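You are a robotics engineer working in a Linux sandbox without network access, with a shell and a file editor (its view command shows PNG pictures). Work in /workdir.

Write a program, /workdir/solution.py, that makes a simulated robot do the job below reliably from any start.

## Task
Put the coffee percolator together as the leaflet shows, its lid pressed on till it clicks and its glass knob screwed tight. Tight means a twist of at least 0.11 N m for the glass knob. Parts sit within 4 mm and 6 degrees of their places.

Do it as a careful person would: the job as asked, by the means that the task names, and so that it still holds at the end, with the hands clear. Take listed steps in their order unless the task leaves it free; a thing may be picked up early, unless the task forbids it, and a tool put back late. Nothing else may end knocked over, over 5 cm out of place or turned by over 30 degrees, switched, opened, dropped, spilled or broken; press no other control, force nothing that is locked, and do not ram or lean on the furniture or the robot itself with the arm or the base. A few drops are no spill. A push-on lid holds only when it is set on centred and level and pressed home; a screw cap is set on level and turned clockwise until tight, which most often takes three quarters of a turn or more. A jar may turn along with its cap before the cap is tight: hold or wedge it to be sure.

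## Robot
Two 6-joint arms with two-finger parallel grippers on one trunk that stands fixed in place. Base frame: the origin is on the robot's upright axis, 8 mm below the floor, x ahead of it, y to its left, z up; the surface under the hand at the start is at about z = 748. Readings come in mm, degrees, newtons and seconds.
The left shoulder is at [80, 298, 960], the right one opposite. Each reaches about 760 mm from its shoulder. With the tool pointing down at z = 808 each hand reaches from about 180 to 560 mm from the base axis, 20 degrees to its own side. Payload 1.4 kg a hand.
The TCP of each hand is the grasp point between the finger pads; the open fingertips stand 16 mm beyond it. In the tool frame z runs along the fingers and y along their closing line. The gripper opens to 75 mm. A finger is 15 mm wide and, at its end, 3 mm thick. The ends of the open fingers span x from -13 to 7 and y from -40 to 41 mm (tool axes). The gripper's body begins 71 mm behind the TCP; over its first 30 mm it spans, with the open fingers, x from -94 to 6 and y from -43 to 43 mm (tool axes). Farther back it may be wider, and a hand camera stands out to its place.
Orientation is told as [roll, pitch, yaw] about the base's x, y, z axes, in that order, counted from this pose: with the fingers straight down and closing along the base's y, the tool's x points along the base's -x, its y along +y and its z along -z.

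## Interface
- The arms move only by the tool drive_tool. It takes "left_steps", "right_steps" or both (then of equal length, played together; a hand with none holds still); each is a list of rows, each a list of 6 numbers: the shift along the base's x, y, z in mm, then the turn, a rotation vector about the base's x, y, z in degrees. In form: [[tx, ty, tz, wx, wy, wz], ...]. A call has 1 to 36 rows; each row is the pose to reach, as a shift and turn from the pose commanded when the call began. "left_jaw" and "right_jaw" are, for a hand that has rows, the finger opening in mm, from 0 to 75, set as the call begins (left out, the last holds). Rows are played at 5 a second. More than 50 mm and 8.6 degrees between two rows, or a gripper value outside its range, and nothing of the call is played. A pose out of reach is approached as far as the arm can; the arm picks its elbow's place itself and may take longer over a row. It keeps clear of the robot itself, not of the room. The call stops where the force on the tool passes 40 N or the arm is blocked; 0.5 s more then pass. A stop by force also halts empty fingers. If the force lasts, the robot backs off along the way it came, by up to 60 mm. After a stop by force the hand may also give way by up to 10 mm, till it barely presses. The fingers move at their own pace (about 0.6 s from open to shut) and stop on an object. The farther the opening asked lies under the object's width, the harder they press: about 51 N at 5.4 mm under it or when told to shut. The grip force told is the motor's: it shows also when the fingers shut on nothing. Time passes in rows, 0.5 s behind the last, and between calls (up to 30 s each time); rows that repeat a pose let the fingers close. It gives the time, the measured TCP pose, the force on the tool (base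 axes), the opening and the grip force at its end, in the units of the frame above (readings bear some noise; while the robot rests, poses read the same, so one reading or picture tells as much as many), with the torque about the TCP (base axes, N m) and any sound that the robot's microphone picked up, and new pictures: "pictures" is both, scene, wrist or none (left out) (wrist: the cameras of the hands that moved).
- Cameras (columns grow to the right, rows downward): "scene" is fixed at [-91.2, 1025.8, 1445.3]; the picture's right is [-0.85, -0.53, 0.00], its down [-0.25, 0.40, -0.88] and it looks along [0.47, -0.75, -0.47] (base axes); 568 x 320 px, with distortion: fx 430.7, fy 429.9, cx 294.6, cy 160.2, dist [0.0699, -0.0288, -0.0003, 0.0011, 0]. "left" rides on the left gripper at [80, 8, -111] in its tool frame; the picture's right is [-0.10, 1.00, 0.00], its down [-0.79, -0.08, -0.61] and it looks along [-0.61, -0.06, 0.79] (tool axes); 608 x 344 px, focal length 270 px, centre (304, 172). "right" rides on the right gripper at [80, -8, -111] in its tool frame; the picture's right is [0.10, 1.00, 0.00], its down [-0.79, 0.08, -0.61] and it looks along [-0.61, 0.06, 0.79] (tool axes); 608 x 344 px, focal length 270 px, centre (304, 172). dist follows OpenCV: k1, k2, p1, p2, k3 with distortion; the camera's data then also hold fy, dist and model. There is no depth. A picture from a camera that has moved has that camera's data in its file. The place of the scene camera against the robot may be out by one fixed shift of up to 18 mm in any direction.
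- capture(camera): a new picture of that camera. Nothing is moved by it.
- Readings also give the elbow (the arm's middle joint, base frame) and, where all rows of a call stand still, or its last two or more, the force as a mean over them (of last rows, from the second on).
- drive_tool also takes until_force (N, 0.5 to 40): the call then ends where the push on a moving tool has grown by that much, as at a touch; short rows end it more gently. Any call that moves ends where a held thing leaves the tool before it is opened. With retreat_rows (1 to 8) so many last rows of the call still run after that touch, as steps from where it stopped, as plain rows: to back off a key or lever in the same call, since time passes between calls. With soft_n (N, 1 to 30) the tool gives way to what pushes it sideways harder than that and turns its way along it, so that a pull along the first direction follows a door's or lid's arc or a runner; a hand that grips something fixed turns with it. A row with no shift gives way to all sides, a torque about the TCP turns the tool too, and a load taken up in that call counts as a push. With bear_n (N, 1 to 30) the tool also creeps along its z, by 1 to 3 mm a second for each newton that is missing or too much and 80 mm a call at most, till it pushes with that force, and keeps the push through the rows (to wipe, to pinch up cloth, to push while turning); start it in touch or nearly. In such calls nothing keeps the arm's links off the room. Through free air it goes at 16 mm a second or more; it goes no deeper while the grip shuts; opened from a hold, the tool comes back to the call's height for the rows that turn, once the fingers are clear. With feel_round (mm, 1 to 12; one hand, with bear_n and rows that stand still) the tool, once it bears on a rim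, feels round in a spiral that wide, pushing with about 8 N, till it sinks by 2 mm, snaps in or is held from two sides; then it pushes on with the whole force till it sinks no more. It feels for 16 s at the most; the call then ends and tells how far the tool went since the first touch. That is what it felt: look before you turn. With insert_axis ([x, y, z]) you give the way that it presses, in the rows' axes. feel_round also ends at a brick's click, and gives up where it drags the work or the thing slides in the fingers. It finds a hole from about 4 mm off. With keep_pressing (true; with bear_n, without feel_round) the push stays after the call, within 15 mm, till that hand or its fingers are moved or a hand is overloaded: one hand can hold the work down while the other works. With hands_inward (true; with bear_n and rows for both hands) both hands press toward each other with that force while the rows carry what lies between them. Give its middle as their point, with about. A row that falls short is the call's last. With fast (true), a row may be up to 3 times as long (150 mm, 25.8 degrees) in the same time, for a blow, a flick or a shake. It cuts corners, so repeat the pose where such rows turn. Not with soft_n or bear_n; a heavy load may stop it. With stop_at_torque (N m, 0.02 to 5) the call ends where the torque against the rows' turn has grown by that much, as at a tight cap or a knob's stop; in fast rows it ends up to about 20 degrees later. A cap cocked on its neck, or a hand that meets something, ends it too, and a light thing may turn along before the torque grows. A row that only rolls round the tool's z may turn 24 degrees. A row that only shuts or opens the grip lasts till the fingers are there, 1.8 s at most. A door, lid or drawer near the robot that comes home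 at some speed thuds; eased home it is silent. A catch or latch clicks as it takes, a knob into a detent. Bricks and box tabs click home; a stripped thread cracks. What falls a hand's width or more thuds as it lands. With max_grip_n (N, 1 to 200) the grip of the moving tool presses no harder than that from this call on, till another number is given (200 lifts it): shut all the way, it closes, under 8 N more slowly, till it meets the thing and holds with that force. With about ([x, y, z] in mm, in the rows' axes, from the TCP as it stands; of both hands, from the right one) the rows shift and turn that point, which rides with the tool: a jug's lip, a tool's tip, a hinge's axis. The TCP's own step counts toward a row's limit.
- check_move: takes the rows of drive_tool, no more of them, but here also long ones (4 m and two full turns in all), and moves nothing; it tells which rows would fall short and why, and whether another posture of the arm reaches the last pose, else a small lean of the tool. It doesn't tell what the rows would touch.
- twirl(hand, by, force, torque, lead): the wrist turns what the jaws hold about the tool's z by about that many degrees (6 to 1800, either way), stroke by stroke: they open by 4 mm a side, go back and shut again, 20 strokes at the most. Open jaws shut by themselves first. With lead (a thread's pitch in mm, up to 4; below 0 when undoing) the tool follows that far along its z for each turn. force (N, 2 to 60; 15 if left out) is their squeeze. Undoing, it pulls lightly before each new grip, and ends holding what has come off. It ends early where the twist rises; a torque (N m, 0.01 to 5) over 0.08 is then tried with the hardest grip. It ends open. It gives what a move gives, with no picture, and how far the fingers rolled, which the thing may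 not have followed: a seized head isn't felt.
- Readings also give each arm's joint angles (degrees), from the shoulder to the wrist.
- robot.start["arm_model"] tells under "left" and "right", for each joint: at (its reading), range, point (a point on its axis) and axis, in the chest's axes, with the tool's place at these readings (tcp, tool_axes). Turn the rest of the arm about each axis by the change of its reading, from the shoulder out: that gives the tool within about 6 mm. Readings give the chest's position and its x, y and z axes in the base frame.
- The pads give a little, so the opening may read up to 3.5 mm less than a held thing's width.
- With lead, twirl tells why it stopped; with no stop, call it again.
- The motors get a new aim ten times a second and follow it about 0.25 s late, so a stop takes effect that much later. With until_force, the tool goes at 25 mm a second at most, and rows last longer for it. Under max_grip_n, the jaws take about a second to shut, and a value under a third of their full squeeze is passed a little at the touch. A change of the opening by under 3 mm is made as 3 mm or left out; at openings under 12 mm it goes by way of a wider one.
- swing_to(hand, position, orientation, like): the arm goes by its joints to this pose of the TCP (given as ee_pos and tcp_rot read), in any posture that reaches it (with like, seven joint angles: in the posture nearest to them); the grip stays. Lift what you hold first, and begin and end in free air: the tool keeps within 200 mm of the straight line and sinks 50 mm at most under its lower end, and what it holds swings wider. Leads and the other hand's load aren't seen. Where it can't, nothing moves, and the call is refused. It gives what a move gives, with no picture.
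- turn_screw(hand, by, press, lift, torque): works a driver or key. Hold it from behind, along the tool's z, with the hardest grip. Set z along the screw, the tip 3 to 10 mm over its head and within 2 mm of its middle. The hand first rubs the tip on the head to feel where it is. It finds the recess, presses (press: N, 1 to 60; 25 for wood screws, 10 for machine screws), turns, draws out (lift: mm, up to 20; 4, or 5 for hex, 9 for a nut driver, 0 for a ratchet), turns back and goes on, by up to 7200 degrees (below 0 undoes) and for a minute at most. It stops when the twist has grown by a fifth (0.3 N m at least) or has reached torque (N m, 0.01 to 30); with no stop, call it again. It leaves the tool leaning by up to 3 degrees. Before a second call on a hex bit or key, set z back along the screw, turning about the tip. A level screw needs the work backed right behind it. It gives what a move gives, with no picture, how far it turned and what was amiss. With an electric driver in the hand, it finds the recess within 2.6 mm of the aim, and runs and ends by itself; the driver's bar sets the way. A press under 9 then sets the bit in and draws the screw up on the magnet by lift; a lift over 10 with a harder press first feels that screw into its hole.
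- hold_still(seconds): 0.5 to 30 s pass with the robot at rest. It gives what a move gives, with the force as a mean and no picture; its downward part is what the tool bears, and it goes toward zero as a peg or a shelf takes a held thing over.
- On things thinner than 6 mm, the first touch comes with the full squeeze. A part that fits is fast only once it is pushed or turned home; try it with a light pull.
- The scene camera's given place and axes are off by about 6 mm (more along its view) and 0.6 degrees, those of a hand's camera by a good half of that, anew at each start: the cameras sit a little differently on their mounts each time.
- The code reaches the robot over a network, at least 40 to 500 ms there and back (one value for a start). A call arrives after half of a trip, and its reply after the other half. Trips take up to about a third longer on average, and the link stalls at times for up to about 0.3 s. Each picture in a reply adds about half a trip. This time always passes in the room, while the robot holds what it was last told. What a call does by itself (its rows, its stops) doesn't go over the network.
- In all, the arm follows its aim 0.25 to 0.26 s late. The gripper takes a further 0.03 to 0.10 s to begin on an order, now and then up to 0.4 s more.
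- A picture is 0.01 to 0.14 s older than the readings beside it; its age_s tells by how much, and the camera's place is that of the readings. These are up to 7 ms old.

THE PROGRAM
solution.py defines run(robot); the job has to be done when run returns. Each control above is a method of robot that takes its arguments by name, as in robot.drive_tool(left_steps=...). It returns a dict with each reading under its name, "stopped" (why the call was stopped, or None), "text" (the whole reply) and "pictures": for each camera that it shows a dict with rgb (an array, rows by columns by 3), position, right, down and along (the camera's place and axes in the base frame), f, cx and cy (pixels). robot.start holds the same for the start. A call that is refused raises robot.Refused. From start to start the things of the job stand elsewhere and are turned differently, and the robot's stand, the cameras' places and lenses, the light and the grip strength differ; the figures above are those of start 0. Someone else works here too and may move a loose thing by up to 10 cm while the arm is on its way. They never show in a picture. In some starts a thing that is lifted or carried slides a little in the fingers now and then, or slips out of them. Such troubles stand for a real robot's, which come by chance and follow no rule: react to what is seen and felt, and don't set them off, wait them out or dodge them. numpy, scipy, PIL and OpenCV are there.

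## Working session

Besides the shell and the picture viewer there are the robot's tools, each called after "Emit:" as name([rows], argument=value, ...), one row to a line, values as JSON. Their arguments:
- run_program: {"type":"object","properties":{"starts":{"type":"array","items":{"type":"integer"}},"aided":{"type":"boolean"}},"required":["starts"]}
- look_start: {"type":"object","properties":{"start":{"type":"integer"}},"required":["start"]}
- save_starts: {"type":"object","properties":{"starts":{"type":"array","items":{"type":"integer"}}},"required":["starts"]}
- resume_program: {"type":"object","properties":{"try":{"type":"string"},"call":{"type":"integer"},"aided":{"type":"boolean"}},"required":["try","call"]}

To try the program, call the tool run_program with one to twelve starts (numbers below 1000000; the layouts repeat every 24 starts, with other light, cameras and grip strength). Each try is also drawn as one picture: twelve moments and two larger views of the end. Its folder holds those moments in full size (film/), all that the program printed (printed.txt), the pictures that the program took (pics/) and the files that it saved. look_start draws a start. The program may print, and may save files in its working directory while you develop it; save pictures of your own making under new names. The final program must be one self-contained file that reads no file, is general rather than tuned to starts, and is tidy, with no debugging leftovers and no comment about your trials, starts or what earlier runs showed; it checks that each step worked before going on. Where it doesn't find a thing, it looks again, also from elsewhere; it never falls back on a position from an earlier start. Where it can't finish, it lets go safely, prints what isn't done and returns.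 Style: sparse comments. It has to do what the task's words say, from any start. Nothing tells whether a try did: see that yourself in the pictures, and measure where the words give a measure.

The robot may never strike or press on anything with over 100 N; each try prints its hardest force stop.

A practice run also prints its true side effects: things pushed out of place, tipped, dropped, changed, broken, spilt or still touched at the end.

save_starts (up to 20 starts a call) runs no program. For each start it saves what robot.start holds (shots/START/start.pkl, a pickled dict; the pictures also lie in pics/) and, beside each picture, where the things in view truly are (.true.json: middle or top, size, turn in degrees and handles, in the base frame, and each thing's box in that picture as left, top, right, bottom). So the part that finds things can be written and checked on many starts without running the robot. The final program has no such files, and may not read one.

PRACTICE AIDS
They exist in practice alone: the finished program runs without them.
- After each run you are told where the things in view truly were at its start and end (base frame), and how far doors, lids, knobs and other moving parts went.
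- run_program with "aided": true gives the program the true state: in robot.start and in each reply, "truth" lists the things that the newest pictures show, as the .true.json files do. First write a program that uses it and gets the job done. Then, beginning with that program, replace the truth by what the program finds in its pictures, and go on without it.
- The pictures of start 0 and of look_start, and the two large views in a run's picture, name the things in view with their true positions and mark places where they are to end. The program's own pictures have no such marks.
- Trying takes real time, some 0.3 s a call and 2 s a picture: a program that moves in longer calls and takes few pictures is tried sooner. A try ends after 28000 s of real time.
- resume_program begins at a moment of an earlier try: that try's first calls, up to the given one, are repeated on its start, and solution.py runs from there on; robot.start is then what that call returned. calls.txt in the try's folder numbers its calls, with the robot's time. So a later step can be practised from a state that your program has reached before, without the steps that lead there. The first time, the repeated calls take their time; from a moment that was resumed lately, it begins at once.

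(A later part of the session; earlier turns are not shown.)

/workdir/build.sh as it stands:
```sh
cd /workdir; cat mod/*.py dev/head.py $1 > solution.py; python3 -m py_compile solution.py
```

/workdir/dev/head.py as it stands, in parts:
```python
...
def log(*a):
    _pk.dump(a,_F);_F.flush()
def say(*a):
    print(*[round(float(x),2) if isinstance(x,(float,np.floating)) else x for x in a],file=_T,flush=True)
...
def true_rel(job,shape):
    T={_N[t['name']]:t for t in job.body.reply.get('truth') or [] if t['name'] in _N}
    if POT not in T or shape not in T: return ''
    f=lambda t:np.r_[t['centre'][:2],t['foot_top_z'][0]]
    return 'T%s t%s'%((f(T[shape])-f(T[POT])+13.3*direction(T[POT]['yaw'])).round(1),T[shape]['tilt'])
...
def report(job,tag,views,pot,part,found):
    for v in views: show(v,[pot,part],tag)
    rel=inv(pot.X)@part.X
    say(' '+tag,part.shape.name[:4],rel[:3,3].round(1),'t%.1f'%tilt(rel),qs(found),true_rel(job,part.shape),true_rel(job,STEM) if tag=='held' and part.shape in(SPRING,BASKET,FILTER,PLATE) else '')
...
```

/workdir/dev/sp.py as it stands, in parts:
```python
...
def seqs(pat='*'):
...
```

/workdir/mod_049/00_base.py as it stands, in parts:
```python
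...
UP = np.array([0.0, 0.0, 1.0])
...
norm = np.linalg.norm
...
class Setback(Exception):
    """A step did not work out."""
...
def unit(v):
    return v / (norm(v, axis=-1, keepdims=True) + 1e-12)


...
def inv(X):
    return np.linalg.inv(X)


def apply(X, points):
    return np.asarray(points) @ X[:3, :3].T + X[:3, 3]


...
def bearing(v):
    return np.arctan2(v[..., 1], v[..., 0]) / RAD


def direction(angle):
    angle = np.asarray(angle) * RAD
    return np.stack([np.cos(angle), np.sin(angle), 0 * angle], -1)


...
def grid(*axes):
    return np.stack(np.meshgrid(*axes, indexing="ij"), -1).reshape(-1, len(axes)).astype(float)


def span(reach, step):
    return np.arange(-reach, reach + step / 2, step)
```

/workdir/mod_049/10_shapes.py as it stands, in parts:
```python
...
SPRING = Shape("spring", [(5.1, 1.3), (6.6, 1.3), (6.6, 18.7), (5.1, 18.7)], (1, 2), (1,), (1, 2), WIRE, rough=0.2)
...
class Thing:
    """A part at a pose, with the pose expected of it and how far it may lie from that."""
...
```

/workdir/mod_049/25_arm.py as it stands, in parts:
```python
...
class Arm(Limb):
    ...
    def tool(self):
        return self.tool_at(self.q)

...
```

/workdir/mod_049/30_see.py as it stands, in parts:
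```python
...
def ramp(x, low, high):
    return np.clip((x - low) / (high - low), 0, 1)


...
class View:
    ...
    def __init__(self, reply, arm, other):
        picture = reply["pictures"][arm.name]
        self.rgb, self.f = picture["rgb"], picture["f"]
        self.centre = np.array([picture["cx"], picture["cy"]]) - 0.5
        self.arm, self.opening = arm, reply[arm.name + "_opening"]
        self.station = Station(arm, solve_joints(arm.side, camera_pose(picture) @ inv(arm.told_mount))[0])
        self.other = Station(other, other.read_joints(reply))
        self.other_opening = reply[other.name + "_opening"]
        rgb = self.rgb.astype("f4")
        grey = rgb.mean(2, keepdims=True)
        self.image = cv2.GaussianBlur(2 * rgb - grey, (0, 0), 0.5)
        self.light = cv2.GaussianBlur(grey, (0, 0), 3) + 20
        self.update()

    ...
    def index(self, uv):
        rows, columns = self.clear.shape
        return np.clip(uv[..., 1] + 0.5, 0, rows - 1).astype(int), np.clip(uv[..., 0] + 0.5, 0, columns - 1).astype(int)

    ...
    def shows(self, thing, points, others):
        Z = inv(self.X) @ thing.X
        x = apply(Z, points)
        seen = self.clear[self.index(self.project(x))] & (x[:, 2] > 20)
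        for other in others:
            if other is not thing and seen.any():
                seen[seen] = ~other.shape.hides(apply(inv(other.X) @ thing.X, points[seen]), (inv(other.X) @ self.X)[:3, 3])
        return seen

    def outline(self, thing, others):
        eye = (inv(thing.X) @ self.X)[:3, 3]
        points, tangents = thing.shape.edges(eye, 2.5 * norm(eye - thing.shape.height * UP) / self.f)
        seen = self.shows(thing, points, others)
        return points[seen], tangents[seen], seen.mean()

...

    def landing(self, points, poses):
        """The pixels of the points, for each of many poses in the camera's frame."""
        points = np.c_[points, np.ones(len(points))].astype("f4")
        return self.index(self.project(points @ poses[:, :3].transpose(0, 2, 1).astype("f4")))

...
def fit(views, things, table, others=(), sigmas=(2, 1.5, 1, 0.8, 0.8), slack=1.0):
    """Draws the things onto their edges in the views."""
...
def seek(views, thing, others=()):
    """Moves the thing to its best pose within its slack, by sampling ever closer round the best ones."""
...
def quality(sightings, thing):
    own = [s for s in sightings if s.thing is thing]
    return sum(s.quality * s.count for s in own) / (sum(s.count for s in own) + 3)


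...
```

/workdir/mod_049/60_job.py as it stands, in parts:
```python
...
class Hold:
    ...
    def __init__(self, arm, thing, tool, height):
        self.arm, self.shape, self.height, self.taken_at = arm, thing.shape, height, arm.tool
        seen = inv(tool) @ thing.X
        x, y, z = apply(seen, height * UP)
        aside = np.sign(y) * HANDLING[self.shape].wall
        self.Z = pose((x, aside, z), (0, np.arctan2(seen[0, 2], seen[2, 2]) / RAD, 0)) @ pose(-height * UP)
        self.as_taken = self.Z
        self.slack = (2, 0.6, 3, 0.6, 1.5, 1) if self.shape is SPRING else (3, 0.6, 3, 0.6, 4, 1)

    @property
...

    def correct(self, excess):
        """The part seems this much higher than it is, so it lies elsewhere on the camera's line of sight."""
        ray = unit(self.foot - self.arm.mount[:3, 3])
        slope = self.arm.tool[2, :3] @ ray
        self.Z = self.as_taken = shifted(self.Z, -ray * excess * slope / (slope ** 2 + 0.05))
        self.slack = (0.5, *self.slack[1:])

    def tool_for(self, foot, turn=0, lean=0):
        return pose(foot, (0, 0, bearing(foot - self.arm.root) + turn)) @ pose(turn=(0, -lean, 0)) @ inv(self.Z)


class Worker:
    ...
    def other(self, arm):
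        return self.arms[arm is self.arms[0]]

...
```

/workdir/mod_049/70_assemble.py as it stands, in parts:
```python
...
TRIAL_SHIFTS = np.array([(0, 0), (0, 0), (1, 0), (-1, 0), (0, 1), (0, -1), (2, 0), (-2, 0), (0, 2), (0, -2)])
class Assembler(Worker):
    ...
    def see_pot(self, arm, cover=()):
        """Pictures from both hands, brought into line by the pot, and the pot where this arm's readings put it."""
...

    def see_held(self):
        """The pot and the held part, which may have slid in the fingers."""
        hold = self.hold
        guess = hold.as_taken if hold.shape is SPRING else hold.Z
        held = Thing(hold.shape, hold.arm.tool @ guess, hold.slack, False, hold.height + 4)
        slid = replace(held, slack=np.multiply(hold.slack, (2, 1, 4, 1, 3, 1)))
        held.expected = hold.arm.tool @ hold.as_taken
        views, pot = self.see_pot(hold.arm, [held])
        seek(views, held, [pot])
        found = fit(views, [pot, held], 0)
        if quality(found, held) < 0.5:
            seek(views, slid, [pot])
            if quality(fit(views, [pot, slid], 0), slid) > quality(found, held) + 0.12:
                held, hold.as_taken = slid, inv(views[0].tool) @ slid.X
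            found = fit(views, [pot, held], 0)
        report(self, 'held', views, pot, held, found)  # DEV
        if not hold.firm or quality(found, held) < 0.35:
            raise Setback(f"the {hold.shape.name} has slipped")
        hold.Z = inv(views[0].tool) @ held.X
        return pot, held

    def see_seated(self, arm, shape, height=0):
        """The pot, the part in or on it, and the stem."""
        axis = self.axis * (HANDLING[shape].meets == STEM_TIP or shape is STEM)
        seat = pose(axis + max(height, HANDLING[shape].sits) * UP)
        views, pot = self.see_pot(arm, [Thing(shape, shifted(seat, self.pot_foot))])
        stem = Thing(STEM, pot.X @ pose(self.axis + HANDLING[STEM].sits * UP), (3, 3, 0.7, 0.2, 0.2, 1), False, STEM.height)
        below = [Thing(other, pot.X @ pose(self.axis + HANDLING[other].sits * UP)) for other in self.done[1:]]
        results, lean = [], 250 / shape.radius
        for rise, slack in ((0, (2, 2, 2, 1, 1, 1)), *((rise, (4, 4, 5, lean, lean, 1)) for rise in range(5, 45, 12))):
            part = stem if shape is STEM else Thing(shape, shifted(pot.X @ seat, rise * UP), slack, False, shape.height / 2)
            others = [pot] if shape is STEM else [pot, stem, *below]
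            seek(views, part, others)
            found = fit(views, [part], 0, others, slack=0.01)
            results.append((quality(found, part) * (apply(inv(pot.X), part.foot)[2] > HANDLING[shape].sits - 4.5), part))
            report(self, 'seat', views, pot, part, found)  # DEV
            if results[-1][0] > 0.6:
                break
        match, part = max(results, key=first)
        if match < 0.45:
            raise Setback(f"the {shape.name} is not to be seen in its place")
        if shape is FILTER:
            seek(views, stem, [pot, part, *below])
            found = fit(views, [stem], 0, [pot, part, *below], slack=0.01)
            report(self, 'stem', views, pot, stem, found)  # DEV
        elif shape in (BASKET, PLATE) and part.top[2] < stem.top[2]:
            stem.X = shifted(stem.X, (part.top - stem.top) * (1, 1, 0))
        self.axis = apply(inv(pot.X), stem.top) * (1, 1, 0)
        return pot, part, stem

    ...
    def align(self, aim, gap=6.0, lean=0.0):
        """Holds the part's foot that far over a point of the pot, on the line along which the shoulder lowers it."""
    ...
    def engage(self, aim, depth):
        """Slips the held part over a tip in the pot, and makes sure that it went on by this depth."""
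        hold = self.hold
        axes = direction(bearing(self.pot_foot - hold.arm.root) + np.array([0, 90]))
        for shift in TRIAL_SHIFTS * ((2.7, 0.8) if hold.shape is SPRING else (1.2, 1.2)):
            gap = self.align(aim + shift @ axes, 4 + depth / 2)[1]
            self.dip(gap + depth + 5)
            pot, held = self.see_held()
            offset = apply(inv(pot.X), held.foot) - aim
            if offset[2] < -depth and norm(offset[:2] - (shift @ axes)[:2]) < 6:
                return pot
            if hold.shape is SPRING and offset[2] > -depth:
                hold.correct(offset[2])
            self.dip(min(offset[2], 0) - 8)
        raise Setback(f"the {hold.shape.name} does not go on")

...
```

View /workdir/pics/m.png

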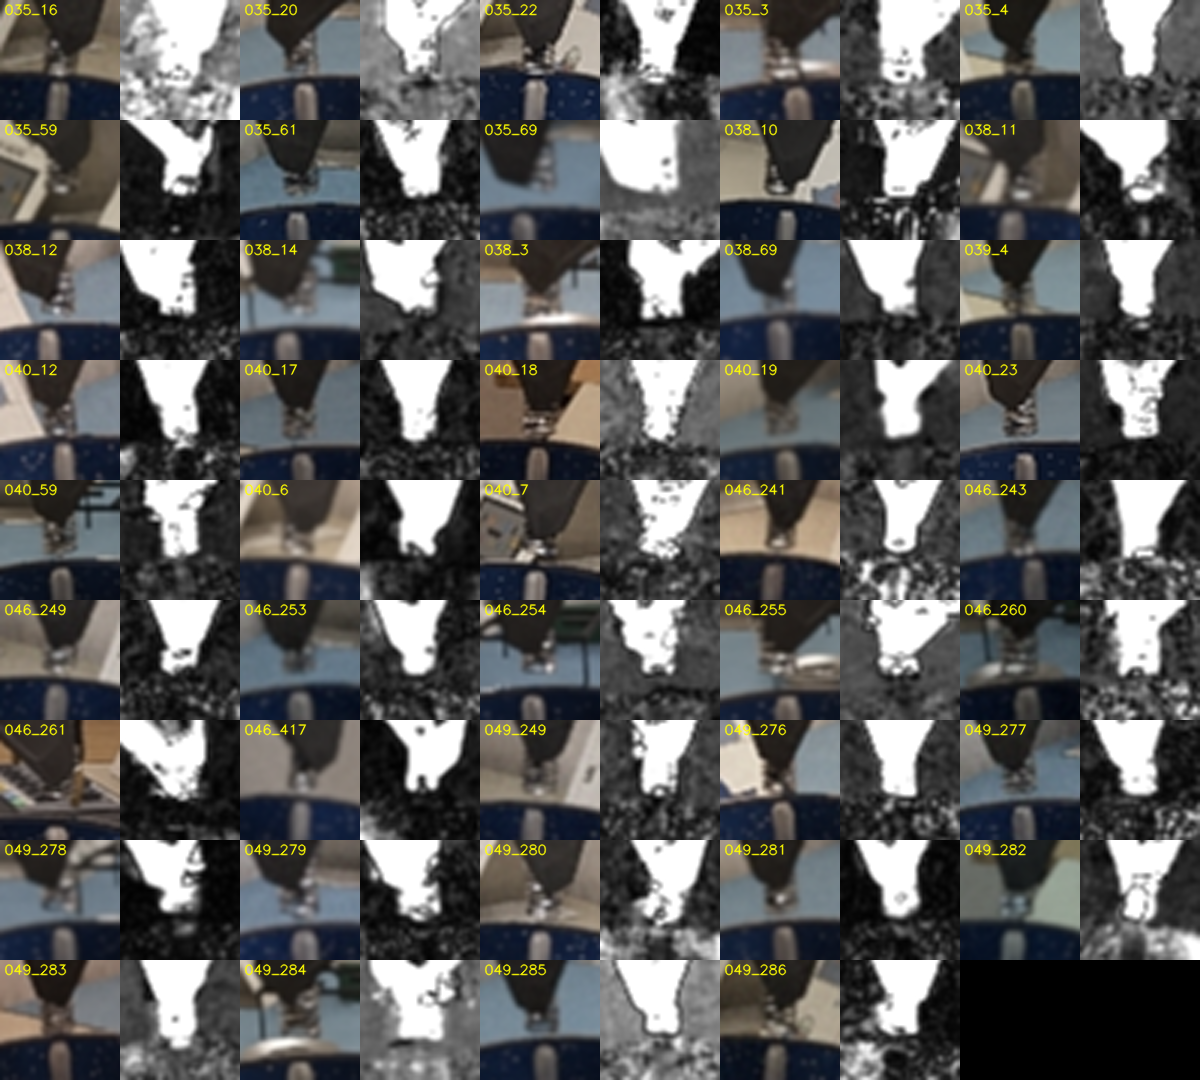

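```bash
cd /workdir; cat > dev/a.py <<'E'
from dev.sp import *
import dev.lib as DL
def blob(self,back,Z,top,lo,hi,wout):
    gain=np.median((self.rgb+1.)/(back.rgb+1.))
    change=cv2.GaussianBlur(np.log((self.rgb+25.)/(gain*back.rgb+25.)),(0,0),.6)
    ch=(ramp(norm(change,axis=2),lo,hi)-.5)*self.clear
    ray=unit(-inv(Z)[:3,3]);across=unit(np.cross(ray,UP))
    spots=grid(span(10,1),np.arange(-4,top))
    ins=(abs(spots[:,0])<6.5)&(spots[:,1]>-.5)
    w=np.where(ins,1,-wout)/ins.sum()
    P=spots@[across,UP]
    return lambda ch_:ch[self.landing(P,Z@ch_)]@w
class R:
    def __init__(s,f,k=1): s.f=f;s.k=k
    def rater(s,*a): return lambda c:s.k*s.f(c)
res={}
for run,j,Rs in seqs():
    h=j.hold;arm=h.arm;back=None
    for k in range(min(len(Rs)//2,5)):
        (v,w),p=j.see_pot(arm);t=true_rel(Rs[2*k+1],SPRING)
        if back is None: back=w;continue
        if t is None or t[0][2]<163: continue
        out=direction(bearing(p.foot-arm.root)+np.array([0,90]))
        mk=lambda sl:Thing(SPRING,arm.tool@h.as_taken,sl,False,h.height+4)
        def rec(name,th):
            e=apply(inv(p.X),th.middle)-10*UP-t[0];res.setdefault(name,[]).append((*(out@e),e[2],run))
        th=mk(h.slack);seek([v,w],th,[p]);fit([v,w],[th],0,[p],slack=.001);rec('old',th)
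        th=mk(h.slack);own=v.rater(th,[p]);Z=inv(w.X)@th.X
        for name,top,lo,hi,wo,kk in (('a',9,.1,.4,1,1),('b',6,.1,.4,1,1),('c',14,.1,.4,1,1),('d',9,.2,.6,1,1),('e',9,.1,.4,0,1),('f',9,.1,.4,1,.4),('g',9,.08,.25,1,1)):
            th=mk((3,.6,3,.6,2,1));seek([R(own),R(blob(w,back,Z,top,lo,hi,wo),kk)],th);rec(name,th)
pickle.dump(res,open('res.pkl','wb'))
for n,r in res.items():
    a=np.array([x[:3] for x in r]);print(n,len(a),a.mean(0),a.std(0),abs(a).max(0),[(x[3],round(x[0],1)) for x in r if abs(x[0]-a[:,0].mean())>2.5])
E
time python3 -m dev.a
```

```text
Traceback (most recent call last):
  File "/workdir/dev/a.py", line 27, in <module>
    th=mk(h.slack);seek([v,w],th,[p]);fit([v,w],[th],0,[p],slack=.001);rec('old',th)
          ^^^^^^^
AttributeError: 'Hold' object has no attribute 'slack'

real	0m0.719s
user	0m0.639s
sys	0m0.076s
```

```bash
cd /workdir; sed -i 's/h=j.hold;arm=h.arm;back=None/h=j.hold;arm=h.arm;back=None;h.slack=(2,.6,3,.6,1.5,1)/' dev/a.py; time python3 -m dev.a
```

```text
old 110 [ 0.76  0.16 -1.56] [2.84 0.55 1.56] [12.41  1.47  7.83] [('035_start3', np.float64(-3.1)), ('035_start69', np.float64(10.1)), ('035_start69', np.float64(8.8)), ('038_start10', np.float64(4.6)), ('038_start10', np.float64(5.4)), ('038_start11', np.float64(-1.8)), ('038_start14', np.float64(12.2)), ('038_start14', np.float64(12.4)), ('040_start17', np.float64(-2.7)), ('040_start6', np.float64(-2.4)), ('046_start261', np.float64(-1.9)), ('046_start261', np.float64(-4.0)), ('046_start261', np.float64(-2.8)), ('046_start261', np.float64(-4.2)), ('046_start417', np.float64(5.3)), ('046_start417', np.float64(5.3)), ('049_start279', np.float64(3.9)), ('049_start284', np.float64(7.0)), ('049_start284', np.float64(9.0)), ('049_start284', np.float64(6.4))]
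a 110 [-0.05  0.12 -2.33] [1.34 0.56 1.42] [4.42 1.49 6.32] [('035_start69', np.float64(2.6)), ('040_start6', np.float64(-3.2)), ('046_start261', np.float64(-3.9)), ('046_start261', np.float64(-4.4)), ('046_start261', np.float64(-3.2)), ('046_start261', np.float64(-4.2))]
b 110 [-0.06  0.09 -2.31] [1.37 0.56 1.49] [4.28 1.52 6.3 ] [('035_start69', np.float64(2.7)), ('038_start14', np.float64(3.4)), ('040_start23', np.float64(2.5)), ('040_start6', np.float64(-3.1)), ('046_start261', np.float64(-4.0)), ('046_start261', np.float64(-4.3)), ('046_start261', np.float64(-3.4)), ('046_start261', np.float64(-4.0))]
c 110 [ 0.14  0.12 -2.59] [1.31 0.57 1.34] [5.03 1.53 6.29] [('038_start10', np.float64(5.0)), ('038_start11', np.float64(-2.6)), ('046_start261', np.float64(-2.4)), ('046_start261', np.float64(-3.8)), ('046_start261', np.float64(-3.2)), ('046_start261', np.float64(-3.0))]
d 110 [ 0.    0.1  -1.89] [1.47 0.58 1.49] [4.43 1.43 6.32] [('035_start69', np.float64(3.6)), ('035_start69', np.float64(2.7)), ('038_start11', np.float64(-2.6)), ('038_start11', np.float64(-2.7)), ('038_start14', np.float64(2.9)), ('038_start14', np.float64(3.3)), ('040_start6', np.float64(-3.1)), ('046_start261', np.float64(-4.0)), ('046_start261', np.float64(-4.4)), ('046_start261', np.float64(-3.3)), ('046_start261', np.float64(-4.3))]
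e 110 [-0.05  0.1  -1.28] [1.37 0.57 1.35] [4.27 1.61 5.69] [('035_start69', np.float64(2.6)), ('035_start69', np.float64(2.7)), ('038_start14', np.float64(3.4)), ('040_start23', np.float64(2.4)), ('040_start6', np.float64(-3.2)), ('046_start261', np.float64(-3.7)), ('046_start261', np.float64(-4.3)), ('046_start261', np.float64(-3.3)), ('046_start261', np.float64(-4.3))]
f 110 [ 0.29  0.11 -1.96] [1.59 0.56 1.3 ] [5.17 1.6  6.1 ] [('035_start69', np.float64(4.6)), ('035_start69', np.float64(4.7)), ('038_start10', np.float64(5.1)), ('038_start10', np.float64(4.0)), ('038_start10', np.float64(5.2)), ('038_start11', np.float64(-2.5)), ('046_start261', np.float64(-3.8)), ('046_start261', np.float64(-4.1)), ('046_start261', np.float64(-3.3)), ('046_start261', np.float64(-3.2)), ('049_start284', np.float64(2.8))]
g 110 [-0.01  0.12 -2.61] [1.24 0.59 1.39] [3.82 1.65 7.53] [('046_start261', np.float64(-3.8)), ('046_start261', np.float64(-3.4)), ('046_start261', np.float64(-3.0)), ('049_start284', np.float64(2.9))]
real	1m51.023s
user	1m50.420s
sys	0m0.564s
```

```bash
cd /workdir; python3 - <<'E'
s=open('dev/a.py').read()
s=s.replace("spots=grid(span(10,1),np.arange(-4,top))","spots=grid(span(11,1),np.arange(-5.5,top))").replace("ins=(abs(spots[:,0])<6.5)&(spots[:,1]>-.5)","ins=(abs(spots[:,0])<7.5)&(spots[:,1]>-2)")
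s=s.replace("(('a',9,.1,.4,1,1),('b',6,.1,.4,1,1),('c',14,.1,.4,1,1),('d',9,.2,.6,1,1),('e',9,.1,.4,0,1),('f',9,.1,.4,1,.4),('g',9,.08,.25,1,1))","(('a',9,.1,.3,1,1),('b',13,.1,.3,.5,1),('c',20,.1,.3,.5,1.5),('d',13,.1,.3,0,1.5),('e',13,.1,.3,1,2),('f',20,.1,.3,0,2))")
s=s.replace("th=mk(h.slack);seek([v,w],th,[p]);fit([v,w],[th],0,[p],slack=.001);rec('old',th)","pass").replace("round(x[0],1)","round(float(x[0]),1)")
open('dev/a.py','w').write(s)
E
time python3 -m dev.a
```

```text
a 110 [-0.04  0.1  -0.29] [0.72 0.6  0.76] [1.83 1.68 2.5 ] []
b 110 [ 0.04  0.09 -0.44] [0.72 0.57 0.76] [2.71 1.66 3.02] [('035_start69', 2.7)]
c 110 [ 0.05  0.08 -0.61] [0.69 0.58 0.82] [1.84 1.66 4.55] []
d 110 [ 0.02  0.08 -0.13] [0.71 0.58 0.7 ] [1.84 1.74 1.93] []
e 110 [ 0.09  0.07 -0.49] [0.65 0.58 0.92] [1.74 1.72 4.43] []
f 110 [ 0.04  0.1  -0.22] [0.69 0.57 0.68] [1.81 1.74 1.93] []
real	1m57.761s
user	1m56.225s
sys	0m1.409s
```

```bash
cd /workdir; cat > dev/b.py <<'E'
from dev.ed import sub
sub('30','''        self.other_opening = reply[other.name + "_opening"]
''','''        self.other_opening = reply[other.name + "_opening"]
        self.backdrop = None
''')
sub('30','''        Z = inv(self.X) @ thing.X
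        points, tangents, _ = self.outline(thing, others)
''','''        Z = inv(self.X) @ thing.X
        if self.backdrop:
            return self.change_rater(Z)
        points, tangents, _ = self.outline(thing, others)
''')
sub('30','''    def landing(self''','''    def change_rater(self, Z):
        """From afar the spring has no clear edges, so this rates how well it covers what is new against the backdrop."""
        gain = np.median((self.rgb + 1.0) / (self.backdrop.rgb + 1.0))
        change = cv2.GaussianBlur(np.log((self.rgb + 25.0) / (gain * self.backdrop.rgb + 25)), (0, 0), 0.6)
        new = (2 * ramp(norm(change, axis=2), 0.1, 0.3) - 1) * self.clear
        spots = grid(span(7, 1), np.arange(-1.5, 20)) @ [unit(np.cross(inv(Z)[:3, 3], UP)), UP]
        return lambda changes: new[self.landing(spots, Z @ changes)].mean(1)

    def landing(self''')
s=open('mod/60_job.py').read()
a=s.index('    def correct(self');b=s.index('    def tool_for')
s=s[:a]+s[b:]
open('mod/60_job.py','w').write(s)
sub('60','''        self.as_taken = self.Z
        self.slack = (2, 0.6, 3, 0.6, 1.5, 1) if self.shape is SPRING else (3, 0.6, 3, 0.6, 4, 1)
''','''        self.as_taken = self.Z
        self.backdrop = None
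''')
sub('60','''    def tool_for(''','''    def guess(self, Z, shift, slide, turn):
        return Thing(self.shape, self.arm.tool @ Z, (shift, 0.6, slide, 0.6, turn, 1), False, self.height + 4)

    def tool_for(''')
s=open('mod/70_assemble.py').read()
a=s.index('    def see_held');b=s.index('    def see_seated')
s=s[:a]+'''    def trace_spring(self, views, pot):
        hold = self.hold
        views[1].backdrop, hold.backdrop = hold.backdrop, hold.backdrop or views[1]
        held = hold.guess(hold.as_taken, 3, 3, 2)
        match = seek(views, held, [pot])  # DEV
        report(self, 'held', views, pot, held, []); say('  match', match); return held  # DEV
        seek(views, held, [pot])
        return held

    def trace_edges(self, views, pot):
        hold = self.hold
        held, slid = hold.guess(hold.Z, 3, 3, 4), hold.guess(hold.Z, 6, 12, 12)
        held.expected = hold.arm.tool @ hold.as_taken
        seek(views, held, [pot])
        found = fit(views, [pot, held], 0)
        if quality(found, held) < 0.5:
            seek(views, slid, [pot])
            if quality(fit(views, [pot, slid], 0), slid) > quality(found, held) + 0.12:
                held, hold.as_taken = slid, inv(views[0].tool) @ slid.X
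            found = fit(views, [pot, held], 0)
        report(self, 'held', views, pot, held, found)  # DEV
        return held if quality(found, held) > 0.35 else None

    def see_held(self):
        """The pot and the held part, which may have slid in the fingers."""
        hold = self.hold
        views, pot = self.see_pot(hold.arm, [Thing(hold.shape, hold.arm.tool @ hold.Z)])
        held = (self.trace_spring if hold.shape is SPRING else self.trace_edges)(views, pot)
        if not hold.firm or held is None:
            raise Setback(f"the {hold.shape.name} has slipped")
        hold.Z = inv(views[0].tool) @ held.X
        return pot, held

'''+s[b:]
open('mod/70_assemble.py','w').write(s)
sub('70','''            if hold.shape is SPRING and offset[2] > -depth:
                hold.correct(offset[2])
''','')
sub('70','for shift in TRIAL_SHIFTS * ((2.7, 0.8) if hold.shape is SPRING else (1.2, 1.2)):','for trial in aim + 1.3 * TRIAL_SHIFTS @ axes:')
sub('70','self.align(aim + shift @ axes,','self.align(trial,')
sub('70','held.foot) - aim\n','held.foot) - trial\n')
sub('70','norm(offset[:2] - (shift @ axes)[:2]) < 6','norm(offset[:2]) < 6')
E
python3 -m dev.b; cat > dev/a.py <<'E'
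from dev.sp import *
import dev.lib as DL
DL.say=lambda *a:None
res={}
for run,j,Rs in seqs():
    h=j.hold;arm=h.arm;h.backdrop=None
    for k in range(min(len(Rs)//2,17)):
        try: p,th=j.see_held()
        except Setback as e: print(run,k,e);break
        t=true_rel(Rs[2*k+1],SPRING)
        if t is None: continue
        out=direction(bearing(p.foot-arm.root)+np.array([0,90]))
        e=apply(inv(p.X),th.middle)-9.35*UP-t[0];res.setdefault('first' if k==0 else 'above' if t[0][2]>159 else 'dipped',[]).append((*(out@e),e[2],run,k))
for n,r in res.items():
    a=np.array([x[:3] for x in r]);print(n,len(a),a.mean(0),a.std(0),abs(a).max(0),[(x[3][:3]+x[3][9:],x[4],np.round(x[:3],1)) for x in r if max(abs(x[0]),abs(x[2])/1.5)>2.5 and n!='first'])
E
time python3 -m dev.a
```

```text
first 44 [ 0.81  0.06 -0.65] [2.14 0.59 1.66] [9.12 1.34 5.25] []
above 158 [0.23 0.02 0.46] [0.72 0.58 0.76] [2.16 1.62 2.48] []
dipped 38 [-0.04  0.17 -0.06] [1.13 0.56 0.95] [3.14 1.2  3.43] [('04018', 5, array([ 3.1, -0.2, -3.4])), ('046254', 8, array([-2.7, -0.3, -1.1]))]
real	0m58.398s
user	0m58.057s
sys	0m0.304s
```

```bash
cd /workdir; cat > dev/b.py <<'E'
from dev.ed import sub
sub('70','''        match = seek(views, held, [pot])  # DEV
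        report(self, 'held', views, pot, held, []); say('  match', match); return held  # DEV
        seek(views, held, [pot])
''','''        seek(views, held, [pot])
        report(self, 'held', views, pot, held, [])  # DEV
''')
E
python3 -m dev.b; sh build.sh
```

```text
(no output)
```

Emit:
run_program(starts=[284,287,288,289,290,291,292,293,294,295,296,299], aided=true)

```text
start 284: the program ran to its end; ended at 802 s after 491 calls; force stops 0; side effects: none; picture: runs/050_start284/film.png
truly, at the start (base frame, mm): percolator pot middle [691.0, -93.0, 816.0], turned -14.0 degrees; pump stem middle [715.0, 56.0, 819.0], turned 97.0 degrees; stem spring middle [501.0, -142.0, 751.0], turned 174.0 degrees; coffee basket middle [558.0, 67.0, 761.0], turned 137.0 degrees; mesh filter middle [435.0, 67.0, 758.0], turned -2.0 degrees; spreader plate middle [694.0, -269.0, 748.0], turned 15.0 degrees; seal ring middle [402.0, -152.0, 745.0], turned -66.0 degrees; percolator lid middle [492.0, -340.0, 760.0], turned -135.0 degrees; glass knob middle [561.0, -215.0, 757.0], turned 161.0 degrees; cover thumb nut middle [476.0, 414.0, 747.0], turned -91.0 degrees; cover thumb nut middle [474.0, 339.0, 747.0], turned -91.0 degrees; spares holder middle [485.0, 614.0, 750.0], turned -91.0 degrees; fuse panel middle [648.0, 501.0, 792.0], turned -91.0 degrees
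truly, at the end (base frame, mm): percolator pot middle [511.0, -57.0, 816.0], turned -33.0 degrees; seal ring middle [499.0, -50.0, 907.0], turned -102.0 degrees; percolator lid middle [500.0, -50.0, 902.0], turned -117.0 degrees; glass knob middle [500.0, -50.0, 927.0], turned 163.0 degrees; rubber grommet middle [481.0, -580.0, 747.0], turned -91.0 degrees; rubber grommet middle [480.0, -632.0, 747.0], turned -91.0 degrees; panel cover middle [648.0, 281.0, 772.0], turned -1.0 degrees; large burner cap middle [566.0, -570.0, 745.0], turned -91.0 degrees
The percolator is assembled.

start 287: the program ran to its end; ended at 790 s after 458 calls; force stops 0; side effects: none; picture: runs/050_start287/film.png
truly, at the start (base frame, mm): percolator pot middle [517.0, -96.0, 816.0], turned 170.0 degrees; pump stem middle [649.0, 38.0, 820.0], turned 11.0 degrees; stem spring middle [672.0, -246.0, 751.0], turned -12.0 degrees; coffee basket middle [529.0, 78.0, 761.0], turned 67.0 degrees; mesh filter middle [386.0, 163.0, 758.0], turned 26.0 degrees; spreader plate middle [554.0, -238.0, 748.0], turned 14.0 degrees; seal ring middle [379.0, 7.0, 745.0], turned 45.0 degrees; percolator lid middle [377.0, -277.0, 760.0], turned 67.0 degrees; glass knob middle [369.0, -121.0, 757.0], turned -32.0 degrees; cover thumb nut middle [463.0, 411.0, 747.0], turned -96.0 degrees; cover thumb nut middle [456.0, 337.0, 747.0], turned -96.0 degrees; spares holder middle [489.0, 610.0, 751.0], turned -96.0 degrees; fuse panel middle [642.0, 483.0, 792.0], turned -96.0 degrees; rubber grommet middle [387.0, -580.0, 748.0], turned -96.0 degrees; panel cover middle [624.0, 264.0, 773.0], turned -6.0 degrees
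truly, at the end (base frame, mm): percolator pot middle [489.0, -50.0, 816.0], turned 168.0 degrees; seal ring middle [501.0, -52.0, 907.0], turned 32.0 degrees; percolator lid middle [501.0, -52.0, 902.0], turned 66.0 degrees; glass knob middle [501.0, -52.0, 927.0], turned -72.0 degrees; rubber grommet middle [387.0, -580.0, 748.0], turned -96.0 degrees; rubber grommet middle [381.0, -631.0, 748.0], turned -96.0 degrees; large burner cap middle [472.0, -577.0, 745.0], turned -96.0 degrees; panel cover middle [624.0, 264.0, 773.0], turned -6.0 degrees; burner thumb nut middle [376.0, -688.0, 747.0], turned -96.0 degrees; large flame ring middle [458.0, -665.0, 746.0], turned -96.0 degrees
The percolator is assembled.

start 288: the program ran to its end; ended at 932 s after 492 calls; force stops 0; side effects: none; picture: runs/050_start288/film.png
truly, at the start (base frame, mm): percolator pot middle [516.0, 197.0, 812.0], turned 87.0 degrees; pump stem middle [650.0, 265.0, 815.0], turned -135.0 degrees; stem spring middle [445.0, 356.0, 747.0], turned 36.0 degrees; coffee basket middle [665.0, -7.0, 757.0], turned 87.0 degrees; mesh filter middle [353.0, 350.0, 753.0], turned -1.0 degrees; spreader plate middle [641.0, -140.0, 744.0], turned 65.0 degrees; seal ring middle [449.0, -15.0, 741.0], turned -97.0 degrees; percolator lid middle [466.0, -188.0, 756.0], turned 129.0 degrees; glass knob middle [376.0, -59.0, 752.0], turned -144.0 degrees; rubber grommet middle [449.0, -403.0, 743.0], turned -86.0 degrees; cover thumb nut middle [356.0, 511.0, 743.0], turned -86.0 degrees; burner thumb nut middle [458.0, -512.0, 743.0], turned -86.0 degrees; large burner cap middle [533.0, -386.0, 741.0], turned -86.0 degrees; panel cover middle [535.0, 469.0,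 768.0], turned 4.0 degrees; large flame ring middle [535.0, -475.0, 741.0], turned -86.0 degrees; cover thumb nut middle [351.0, 586.0, 743.0], turned -86.0 degrees
truly, at the end (base frame, mm): percolator pot middle [377.0, 107.0, 812.0], turned 86.0 degrees; spreader plate middle [376.0, 94.0, 874.0], turned 94.0 degrees; seal ring middle [377.0, 94.0, 903.0], turned -92.0 degrees; percolator lid middle [376.0, 94.0, 898.0], turned 153.0 degrees; glass knob middle [376.0, 94.0, 922.0], turned -132.0 degrees; rubber grommet middle [449.0, -403.0, 743.0], turned -86.0 degrees; rubber grommet middle [453.0, -455.0, 743.0], turned -86.0 degrees; burner thumb nut middle [458.0, -512.0, 743.0], turned -86.0 degrees; panel cover middle [535.0, 469.0, 768.0], turned 4.0 degrees; large burner cap middle [533.0, -386.0, 741.0], turned -86.0 degrees; large flame ring middle [535.0, -475.0, 741.0], turned -86.0 degrees; large burner head middle [542.0, -563.0, 748.0], turned -86.0 degrees
The percolator is assembled.

start 289: the program ran to its end; ended at 660 s after 409 calls; force stops 0; side effects: none; picture: runs/050_start289/film.png
truly, at the start (base frame, mm): percolator pot middle [616.0, 92.0, 822.0], turned -77.0 degrees; pump stem middle [465.0, 58.0, 825.0], turned 141.0 degrees; stem spring middle [374.0, 140.0, 757.0], turned 149.0 degrees; coffee basket middle [509.0, 265.0, 767.0], turned 166.0 degrees; mesh filter middle [362.0, 267.0, 763.0], turned 157.0 degrees; spreader plate middle [620.0, -122.0, 754.0], turned 90.0 degrees; seal ring middle [428.0, 157.0, 751.0], turned 121.0 degrees; percolator lid middle [442.0, -160.0, 766.0], turned -169.0 degrees; glass knob middle [363.0, 51.0, 762.0], turned -9.0 degrees; rubber grommet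 middle [431.0, -433.0, 753.0], turned -88.0 degrees; large burner cap middle [516.0, -418.0, 751.0], turned -88.0 degrees; rubber grommet middle [433.0, -485.0, 753.0], turned -88.0 degrees; large flame ring middle [514.0, -508.0, 751.0], turned -88.0 degrees; burner thumb nut middle [436.0, -542.0, 753.0], turned -88.0 degrees; drip bowl middle [640.0, -408.0, 753.0], turned -88.0 degrees; cover thumb nut middle [370.0, 484.0, 753.0], turned -88.0 degrees
truly, at the end (base frame, mm): percolator pot middle [350.0, -52.0, 822.0], turned -152.0 degrees; spreader plate middle [360.0, -46.0, 883.0], turned 107.0 degrees; seal ring middle [362.0, -45.0, 913.0], turned 78.0 degrees; percolator lid middle [361.0, -46.0, 908.0], turned -156.0 degrees; glass knob middle [361.0, -46.0, 932.0], turned 2.0 degrees; rubber grommet middle [431.0, -433.0, 753.0], turned -88.0 degrees; rubber grommet middle [433.0, -485.0, 753.0], turned -88.0 degrees; burner thumb nut middle [436.0, -542.0, 753.0], turned -88.0 degrees; large burner cap middle [516.0, -418.0, 751.0], turned -88.0 degrees; panel cover middle [547.0, 436.0, 778.0], turned 2.0 degrees; large flame ring middle [514.0, -508.0, 751.0], turned -88.0 degrees; large burner head middle [518.0, -595.0, 758.0], turned -88.0 degrees; drip bowl middle [640.0, -408.0, 753.0], turned -88.0 degrees
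The percolator is assembled.

start 290: the program ran to its end; ended at 784 s after 479 calls; force stops 0; side effects: none; picture: runs/050_start290/film.png
truly, at the start (base frame, mm): percolator pot middle [564.0, -103.0, 816.0], turned -36.0 degrees; pump stem middle [728.0, -33.0, 819.0], turned -68.0 degrees; stem spring middle [279.0, -103.0, 751.0], turned -121.0 degrees; coffee basket middle [661.0, 181.0, 761.0], turned -57.0 degrees; mesh filter middle [508.0, 68.0, 757.0], turned 139.0 degrees; spreader plate middle [506.0, -233.0, 748.0], turned -130.0 degrees; seal ring middle [606.0, 95.0, 745.0], turned -138.0 degrees; percolator lid middle [390.0, -145.0, 760.0], turned -129.0 degrees; glass knob middle [448.0, -23.0, 756.0], turned -35.0 degrees; rubber grommet middle [160.0, -349.0, 747.0], turned -132.0 degrees; large burner cap middle [230.0, -398.0, 745.0], turned -132.0 degrees; drip bowl middle [326.0, -478.0, 747.0], turned -132.0 degrees; large flame ring middle [167.0, -460.0, 745.0], turned -132.0 degrees
truly, at the end (base frame, mm): percolator pot middle [559.0, -124.0, 816.0], turned -18.0 degrees; seal ring middle [548.0, -120.0, 907.0], turned 171.0 degrees; percolator lid middle [547.0, -120.0, 902.0], turned -137.0 degrees; glass knob middle [547.0, -120.0, 926.0], turned -57.0 degrees; large burner cap middle [230.0, -398.0, 745.0], turned -132.0 degrees; rubber grommet middle [160.0, -349.0, 747.0], turned -132.0 degrees; drip bowl middle [326.0, -478.0, 747.0], turned -132.0 degrees; large flame ring middle [167.0, -460.0, 745.0], turned -132.0 degrees; pan support middle [225.0, -588.0, 773.0], turned -132.0 degrees; large burner head middle [107.0, -525.0, 752.0], turned -132.0 degrees
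The percolator is assembled.

start 291: the program ran to its end; ended at 769 s after 495 calls; force stops 0; side effects: none; picture: runs/050_start291/film.png
truly, at the start (base frame, mm): percolator pot middle [571.0, -86.0, 807.0], turned 28.0 degrees; pump stem middle [691.0, 80.0, 810.0], turned -103.0 degrees; stem spring middle [428.0, -134.0, 742.0], turned -141.0 degrees; coffee basket middle [440.0, 206.0, 752.0], turned -12.0 degrees; mesh filter middle [410.0, 43.0, 748.0], turned -174.0 degrees; spreader plate middle [689.0, -275.0, 739.0], turned 55.0 degrees; seal ring middle [396.0, -187.0, 736.0], turned -6.0 degrees; percolator lid middle [503.0, -284.0, 751.0], turned 112.0 degrees; glass knob middle [507.0, 98.0, 747.0], turned -95.0 degrees; cover thumb nut middle [466.0, 354.0, 738.0], turned -94.0 degrees
truly, at the end (base frame, mm): percolator pot middle [515.0, -25.0, 807.0], turned 6.0 degrees; seal ring middle [501.0, -27.0, 898.0], turned 3.0 degrees; percolator lid middle [502.0, -27.0, 893.0], turned 124.0 degrees; glass knob middle [502.0, -27.0, 917.0], turned -127.0 degrees; rubber grommet middle [420.0, -563.0, 738.0], turned -94.0 degrees; rubber grommet middle [416.0, -615.0, 738.0], turned -94.0 degrees; large burner cap middle [506.0, -559.0, 736.0], turned -94.0 degrees; panel cover middle [636.0, 286.0, 763.0], turned -4.0 degrees; burner thumb nut middle [412.0, -672.0, 738.0], turned -94.0 degrees
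The percolator is assembled.

start 292: the program ran to its end; ended at 951 s after 491 calls; force stops 0; side effects: none; picture: runs/050_start292/film.png
truly, at the start (base frame, mm): percolator pot middle [600.0, -39.0, 820.0], turned -154.0 degrees; pump stem middle [729.0, 110.0, 823.0], turned -126.0 degrees; stem spring middle [427.0, -214.0, 755.0], turned -80.0 degrees; coffee basket middle [583.0, 153.0, 765.0], turned 9.0 degrees; mesh filter middle [444.0, 175.0, 761.0], turned 130.0 degrees; spreader plate middle [682.0, -278.0, 752.0], turned -119.0 degrees; seal ring middle [397.0, -26.0, 749.0], turned -120.0 degrees; percolator lid middle [465.0, -325.0, 764.0], turned 106.0 degrees; glass knob middle [405.0, -97.0, 760.0], turned 106.0 degrees
truly, at the end (base frame, mm): percolator pot middle [443.0, 55.0, 820.0], turned 177.0 degrees; spreader plate middle [454.0, 53.0, 881.0], turned -80.0 degrees; seal ring middle [455.0, 54.0, 911.0], turned -143.0 degrees; percolator lid middle [456.0, 54.0, 906.0], turned 139.0 degrees; glass knob middle [456.0, 54.0, 930.0], turned 105.0 degrees; cover thumb nut middle [469.0, 393.0, 751.0], turned -96.0 degrees; rubber grommet middle [403.0, -523.0, 751.0], turned -96.0 degrees; cover thumb nut middle [476.0, 468.0, 751.0], turned -96.0 degrees; rubber grommet middle [397.0, -575.0, 751.0], turned -96.0 degrees; large burner cap middle [488.0, -521.0, 749.0], turned -96.0 degrees; burner thumb nut middle [392.0, -632.0, 751.0], turned -96.0 degrees; large flame ring middle [474.0, -609.0, 749.0], turned -96.0 degrees; panel cover middle [638.0, 321.0, 776.0], turned -6.0 degrees
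The percolator is assembled.

start 293: the program ran to its end; ended at 832 s after 504 calls; force stops 0; side effects: none; picture: runs/050_start293/film.png
truly, at the start (base frame, mm): percolator pot middle [495.0, -147.0, 809.0], turned -8.0 degrees; pump stem middle [703.0, 98.0, 813.0], turned 156.0 degrees; stem spring middle [417.0, 129.0, 744.0], turned -104.0 degrees; coffee basket middle [547.0, 7.0, 754.0], turned 127.0 degrees; mesh filter middle [528.0, 150.0, 751.0], turned 86.0 degrees; spreader plate middle [693.0, -213.0, 741.0], turned 164.0 degrees; seal ring middle [702.0, -111.0, 738.0], turned 89.0 degrees; percolator lid middle [534.0, -307.0, 753.0], turned 76.0 degrees; glass knob middle [378.0, -344.0, 750.0], turned -150.0 degrees; cover thumb nut middle [459.0, 407.0, 740.0], turned -94.0 degrees; cover thumb nut middle [453.0, 332.0, 740.0], turned -94.0 degrees; spares holder middle [479.0, 606.0, 744.0], turned -94.0 degrees; fuse panel middle [635.0, 483.0, 785.0], turned -94.0 degrees; panel cover middle [623.0, 264.0, 766.0], turned -4.0 degrees
truly, at the end (base frame, mm): percolator pot middle [398.0, -97.0, 809.0], turned 4.0 degrees; seal ring middle [384.0, -97.0, 900.0], turned 105.0 degrees; percolator lid middle [385.0, -98.0, 895.0], turned 104.0 degrees; glass knob middle [385.0, -98.0, 920.0], turned -105.0 degrees; cover thumb nut middle [453.0, 332.0, 740.0], turned -94.0 degrees; cover thumb nut middle [459.0, 407.0, 740.0], turned -94.0 degrees; rubber grommet middle [408.0, -586.0, 741.0], turned -94.0 degrees; rubber grommet middle [404.0, -638.0, 741.0], turned -94.0 degrees; large burner cap middle [493.0, -581.0, 738.0], turned -94.0 degrees; spares holder middle [479.0, 606.0, 744.0], turned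 -94.0 degrees; panel cover middle [623.0, 264.0, 766.0], turned -4.0 degrees
Setback: the spring is not where it was
The percolator is assembled.

start 294: the program ran to its end; ended at 805 s after 483 calls; force stops 0; side effects: none; picture: runs/050_start294/film.png
truly, at the start (base frame, mm): percolator pot middle [573.0, -56.0, 808.0], turned -19.0 degrees; pump stem middle [678.0, 258.0, 812.0], turned -94.0 degrees; stem spring middle [421.0, 62.0, 743.0], turned -62.0 degrees; coffee basket middle [517.0, 212.0, 754.0], turned -161.0 degrees; mesh filter middle [378.0, 289.0, 750.0], turned 158.0 degrees; spreader plate middle [579.0, -211.0, 740.0], turned -87.0 degrees; seal ring middle [548.0, 88.0, 737.0], turned 54.0 degrees; percolator lid middle [388.0, -205.0, 752.0], turned 4.0 degrees; glass knob middle [316.0, 11.0, 749.0], turned -161.0 degrees; rubber grommet middle [400.0, -476.0, 740.0], turned -90.0 degrees; rubber grommet middle [400.0, -528.0, 740.0], turned -90.0 degrees; burner thumb nut middle [400.0, -585.0, 739.0], turned -90.0 degrees; large burner cap middle [485.0, -466.0, 737.0], turned -90.0 degrees; large flame ring middle [480.0, -555.0, 738.0], turned -90.0 degrees; large burner head middle [479.0, -643.0, 744.0], turned -90.0 degrees; cover thumb nut middle [382.0, 442.0, 739.0], turned -90.0 degrees
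truly, at the end (base frame, mm): percolator pot middle [429.0, -87.0, 808.0], turned -25.0 degrees; seal ring middle [417.0, -81.0, 900.0], turned -11.0 degrees; percolator lid middle [417.0, -82.0, 895.0], turned 9.0 degrees; glass knob middle [417.0, -82.0, 919.0], turned -175.0 degrees; rubber grommet middle [400.0, -476.0, 740.0], turned -90.0 degrees; rubber grommet middle [400.0, -528.0, 740.0], turned -90.0 degrees; large burner cap middle [485.0, -466.0, 737.0], turned -90.0 degrees; panel cover middle [557.0, 386.0, 765.0], turned 0.0 degrees; burner thumb nut middle [400.0, -585.0, 739.0], turned -90.0 degrees; large flame ring middle [480.0, -555.0, 738.0], turned -90.0 degrees; large burner head middle [479.0, -643.0, 744.0], turned -90.0 degrees; drip bowl middle [611.0, -462.0, 740.0], turned -90.0 degrees; fuse panel middle [553.0, 606.0, 784.0], turned -90.0 degrees
Setback: the spring is not where it was
The percolator is assembled.

start 295: the program ran to its end; ended at 691 s after 431 calls; force stops 0; side effects: none; picture: runs/050_start295/film.png
truly, at the start (base frame, mm): percolator pot middle [559.0, 49.0, 815.0], turned 4.0 degrees; pump stem middle [628.0, 299.0, 818.0], turned -54.0 degrees; stem spring middle [349.0, 106.0, 750.0], turned -129.0 degrees; coffee basket middle [505.0, 238.0, 760.0], turned 117.0 degrees; mesh filter middle [357.0, 322.0, 756.0], turned 77.0 degrees; spreader plate middle [638.0, -91.0, 747.0], turned -84.0 degrees; seal ring middle [298.0, 199.0, 744.0], turned -98.0 degrees; percolator lid middle [483.0, -127.0, 759.0], turned 117.0 degrees; glass knob middle [391.0, 41.0, 755.0], turned 84.0 degrees; rubber grommet middle [444.0, -420.0, 746.0], turned -87.0 degrees; burner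 thumb nut middle [450.0, -529.0, 746.0], turned -87.0 degrees; large burner cap middle [528.0, -404.0, 744.0], turned -87.0 degrees; cover thumb nut middle [366.0, 496.0, 746.0], turned -87.0 degrees; panel cover middle [544.0, 451.0, 771.0], turned 3.0 degrees; large burner head middle [533.0, -581.0, 751.0], turned -87.0 degrees; cover thumb nut middle [362.0, 571.0, 746.0], turned -87.0 degrees
truly, at the end (base frame, mm): percolator pot middle [519.0, 79.0, 815.0], turned -25.0 degrees; seal ring middle [506.0, 84.0, 906.0], turned -59.0 degrees; percolator lid middle [507.0, 84.0, 901.0], turned 121.0 degrees; glass knob middle [507.0, 84.0, 925.0], turned 92.0 degrees; cover thumb nut middle [366.0, 496.0, 746.0], turned -87.0 degrees; rubber grommet middle [444.0, -420.0, 746.0], turned -87.0 degrees; rubber grommet middle [447.0, -472.0, 746.0], turned -87.0 degrees; cover thumb nut middle [362.0, 571.0, 746.0], turned -87.0 degrees; burner thumb nut middle [450.0, -529.0, 746.0], turned -87.0 degrees; large burner cap middle [528.0, -404.0, 744.0], turned -87.0 degrees; panel cover middle [544.0, 451.0, 771.0], turned 3.0 degrees; large flame ring middle [528.0, -493.0, 744.0], turned -87.0 degrees; large burner head middle [533.0, -581.0, 751.0], turned -87.0 degrees
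The percolator is assembled.

start 296: the program ran to its end; ended at 703 s after 468 calls; force stops 0; side effects: none; picture: runs/050_start296/film.png
truly, at the start (base frame, mm): percolator pot middle [609.0, 73.0, 805.0], turned 8.0 degrees; pump stem middle [650.0, 308.0, 809.0], turned 147.0 degrees; stem spring middle [603.0, 181.0, 740.0], turned -1.0 degrees; coffee basket middle [465.0, 257.0, 750.0], turned -85.0 degrees; mesh filter middle [336.0, 222.0, 747.0], turned -120.0 degrees; spreader plate middle [610.0, -95.0, 737.0], turned -108.0 degrees; seal ring middle [328.0, 19.0, 734.0], turned 153.0 degrees; percolator lid middle [450.0, -207.0, 749.0], turned 79.0 degrees; glass knob middle [363.0, 131.0, 746.0], turned 2.0 degrees; cover thumb nut middle [363.0, 506.0, 736.0], turned -88.0 degrees; panel cover middle [539.0, 456.0, 762.0], turned 2.0 degrees; cover thumb nut middle [360.0, 581.0, 736.0], turned -88.0 degrees
truly, at the end (base frame, mm): percolator pot middle [485.0, 36.0, 805.0], turned -9.0 degrees; seal ring middle [473.0, 39.0, 896.0], turned 155.0 degrees; percolator lid middle [472.0, 38.0, 891.0], turned 96.0 degrees; glass knob middle [472.0, 38.0, 916.0], turned -5.0 degrees; rubber grommet middle [417.0, -412.0, 737.0], turned -88.0 degrees; rubber grommet middle [418.0, -464.0, 737.0], turned -88.0 degrees; burner thumb nut middle [420.0, -521.0, 736.0], turned -88.0 degrees; large burner cap middle [501.0, -398.0, 734.0], turned -88.0 degrees; panel cover middle [539.0, 456.0, 762.0], turned 2.0 degrees; large flame ring middle [499.0, -487.0, 735.0], turned -88.0 degrees; large burner head middle [502.0, -575.0, 741.0], turned -88.0 degrees; drip bowl middle [626.0, -389.0, 736.0], turned -88.0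 degrees
The percolator is assembled.

start 299: the program ran to its end; ended at 774 s after 463 calls; force stops 0; side effects: none; picture: runs/050_start299/film.png
truly, at the start (base frame, mm): percolator pot middle [593.0, -104.0, 814.0], turned 171.0 degrees; pump stem middle [403.0, -86.0, 817.0], turned 65.0 degrees; stem spring middle [703.0, 70.0, 749.0], turned 68.0 degrees; coffee basket middle [533.0, 46.0, 759.0], turned -108.0 degrees; mesh filter middle [379.0, 105.0, 755.0], turned 27.0 degrees; spreader plate middle [667.0, -264.0, 746.0], turned 127.0 degrees; seal ring middle [523.0, -292.0, 743.0], turned -107.0 degrees; percolator lid middle [377.0, -282.0, 758.0], turned 88.0 degrees; glass knob middle [390.0, -175.0, 754.0], turned 77.0 degrees; cover thumb nut middle [374.0, 291.0, 745.0], turned -88.0 degrees; panel cover middle [550.0, 242.0, 770.0], turned 2.0 degrees; cover thumb nut middle [371.0, 366.0, 745.0], turned -88.0 degrees
truly, at the end (base frame, mm): percolator pot middle [508.0, -112.0, 814.0], turned 122.0 degrees; seal ring middle [514.0, -123.0, 905.0], turned -98.0 degrees; percolator lid middle [515.0, -123.0, 900.0], turned 87.0 degrees; glass knob middle [515.0, -123.0, 924.0], turned 62.0 degrees; panel cover middle [550.0, 242.0, 770.0], turned 2.0 degrees; fuse panel middle [538.0, 462.0, 790.0], turned -88.0 degrees; rubber grommet middle [430.0, -626.0, 745.0], turned -88.0 degrees; large burner cap middle [514.0, -612.0, 743.0], turned -88.0 degrees; rubber grommet middle [431.0, -678.0, 745.0], turned -88.0 degrees
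The percolator is assembled.
```

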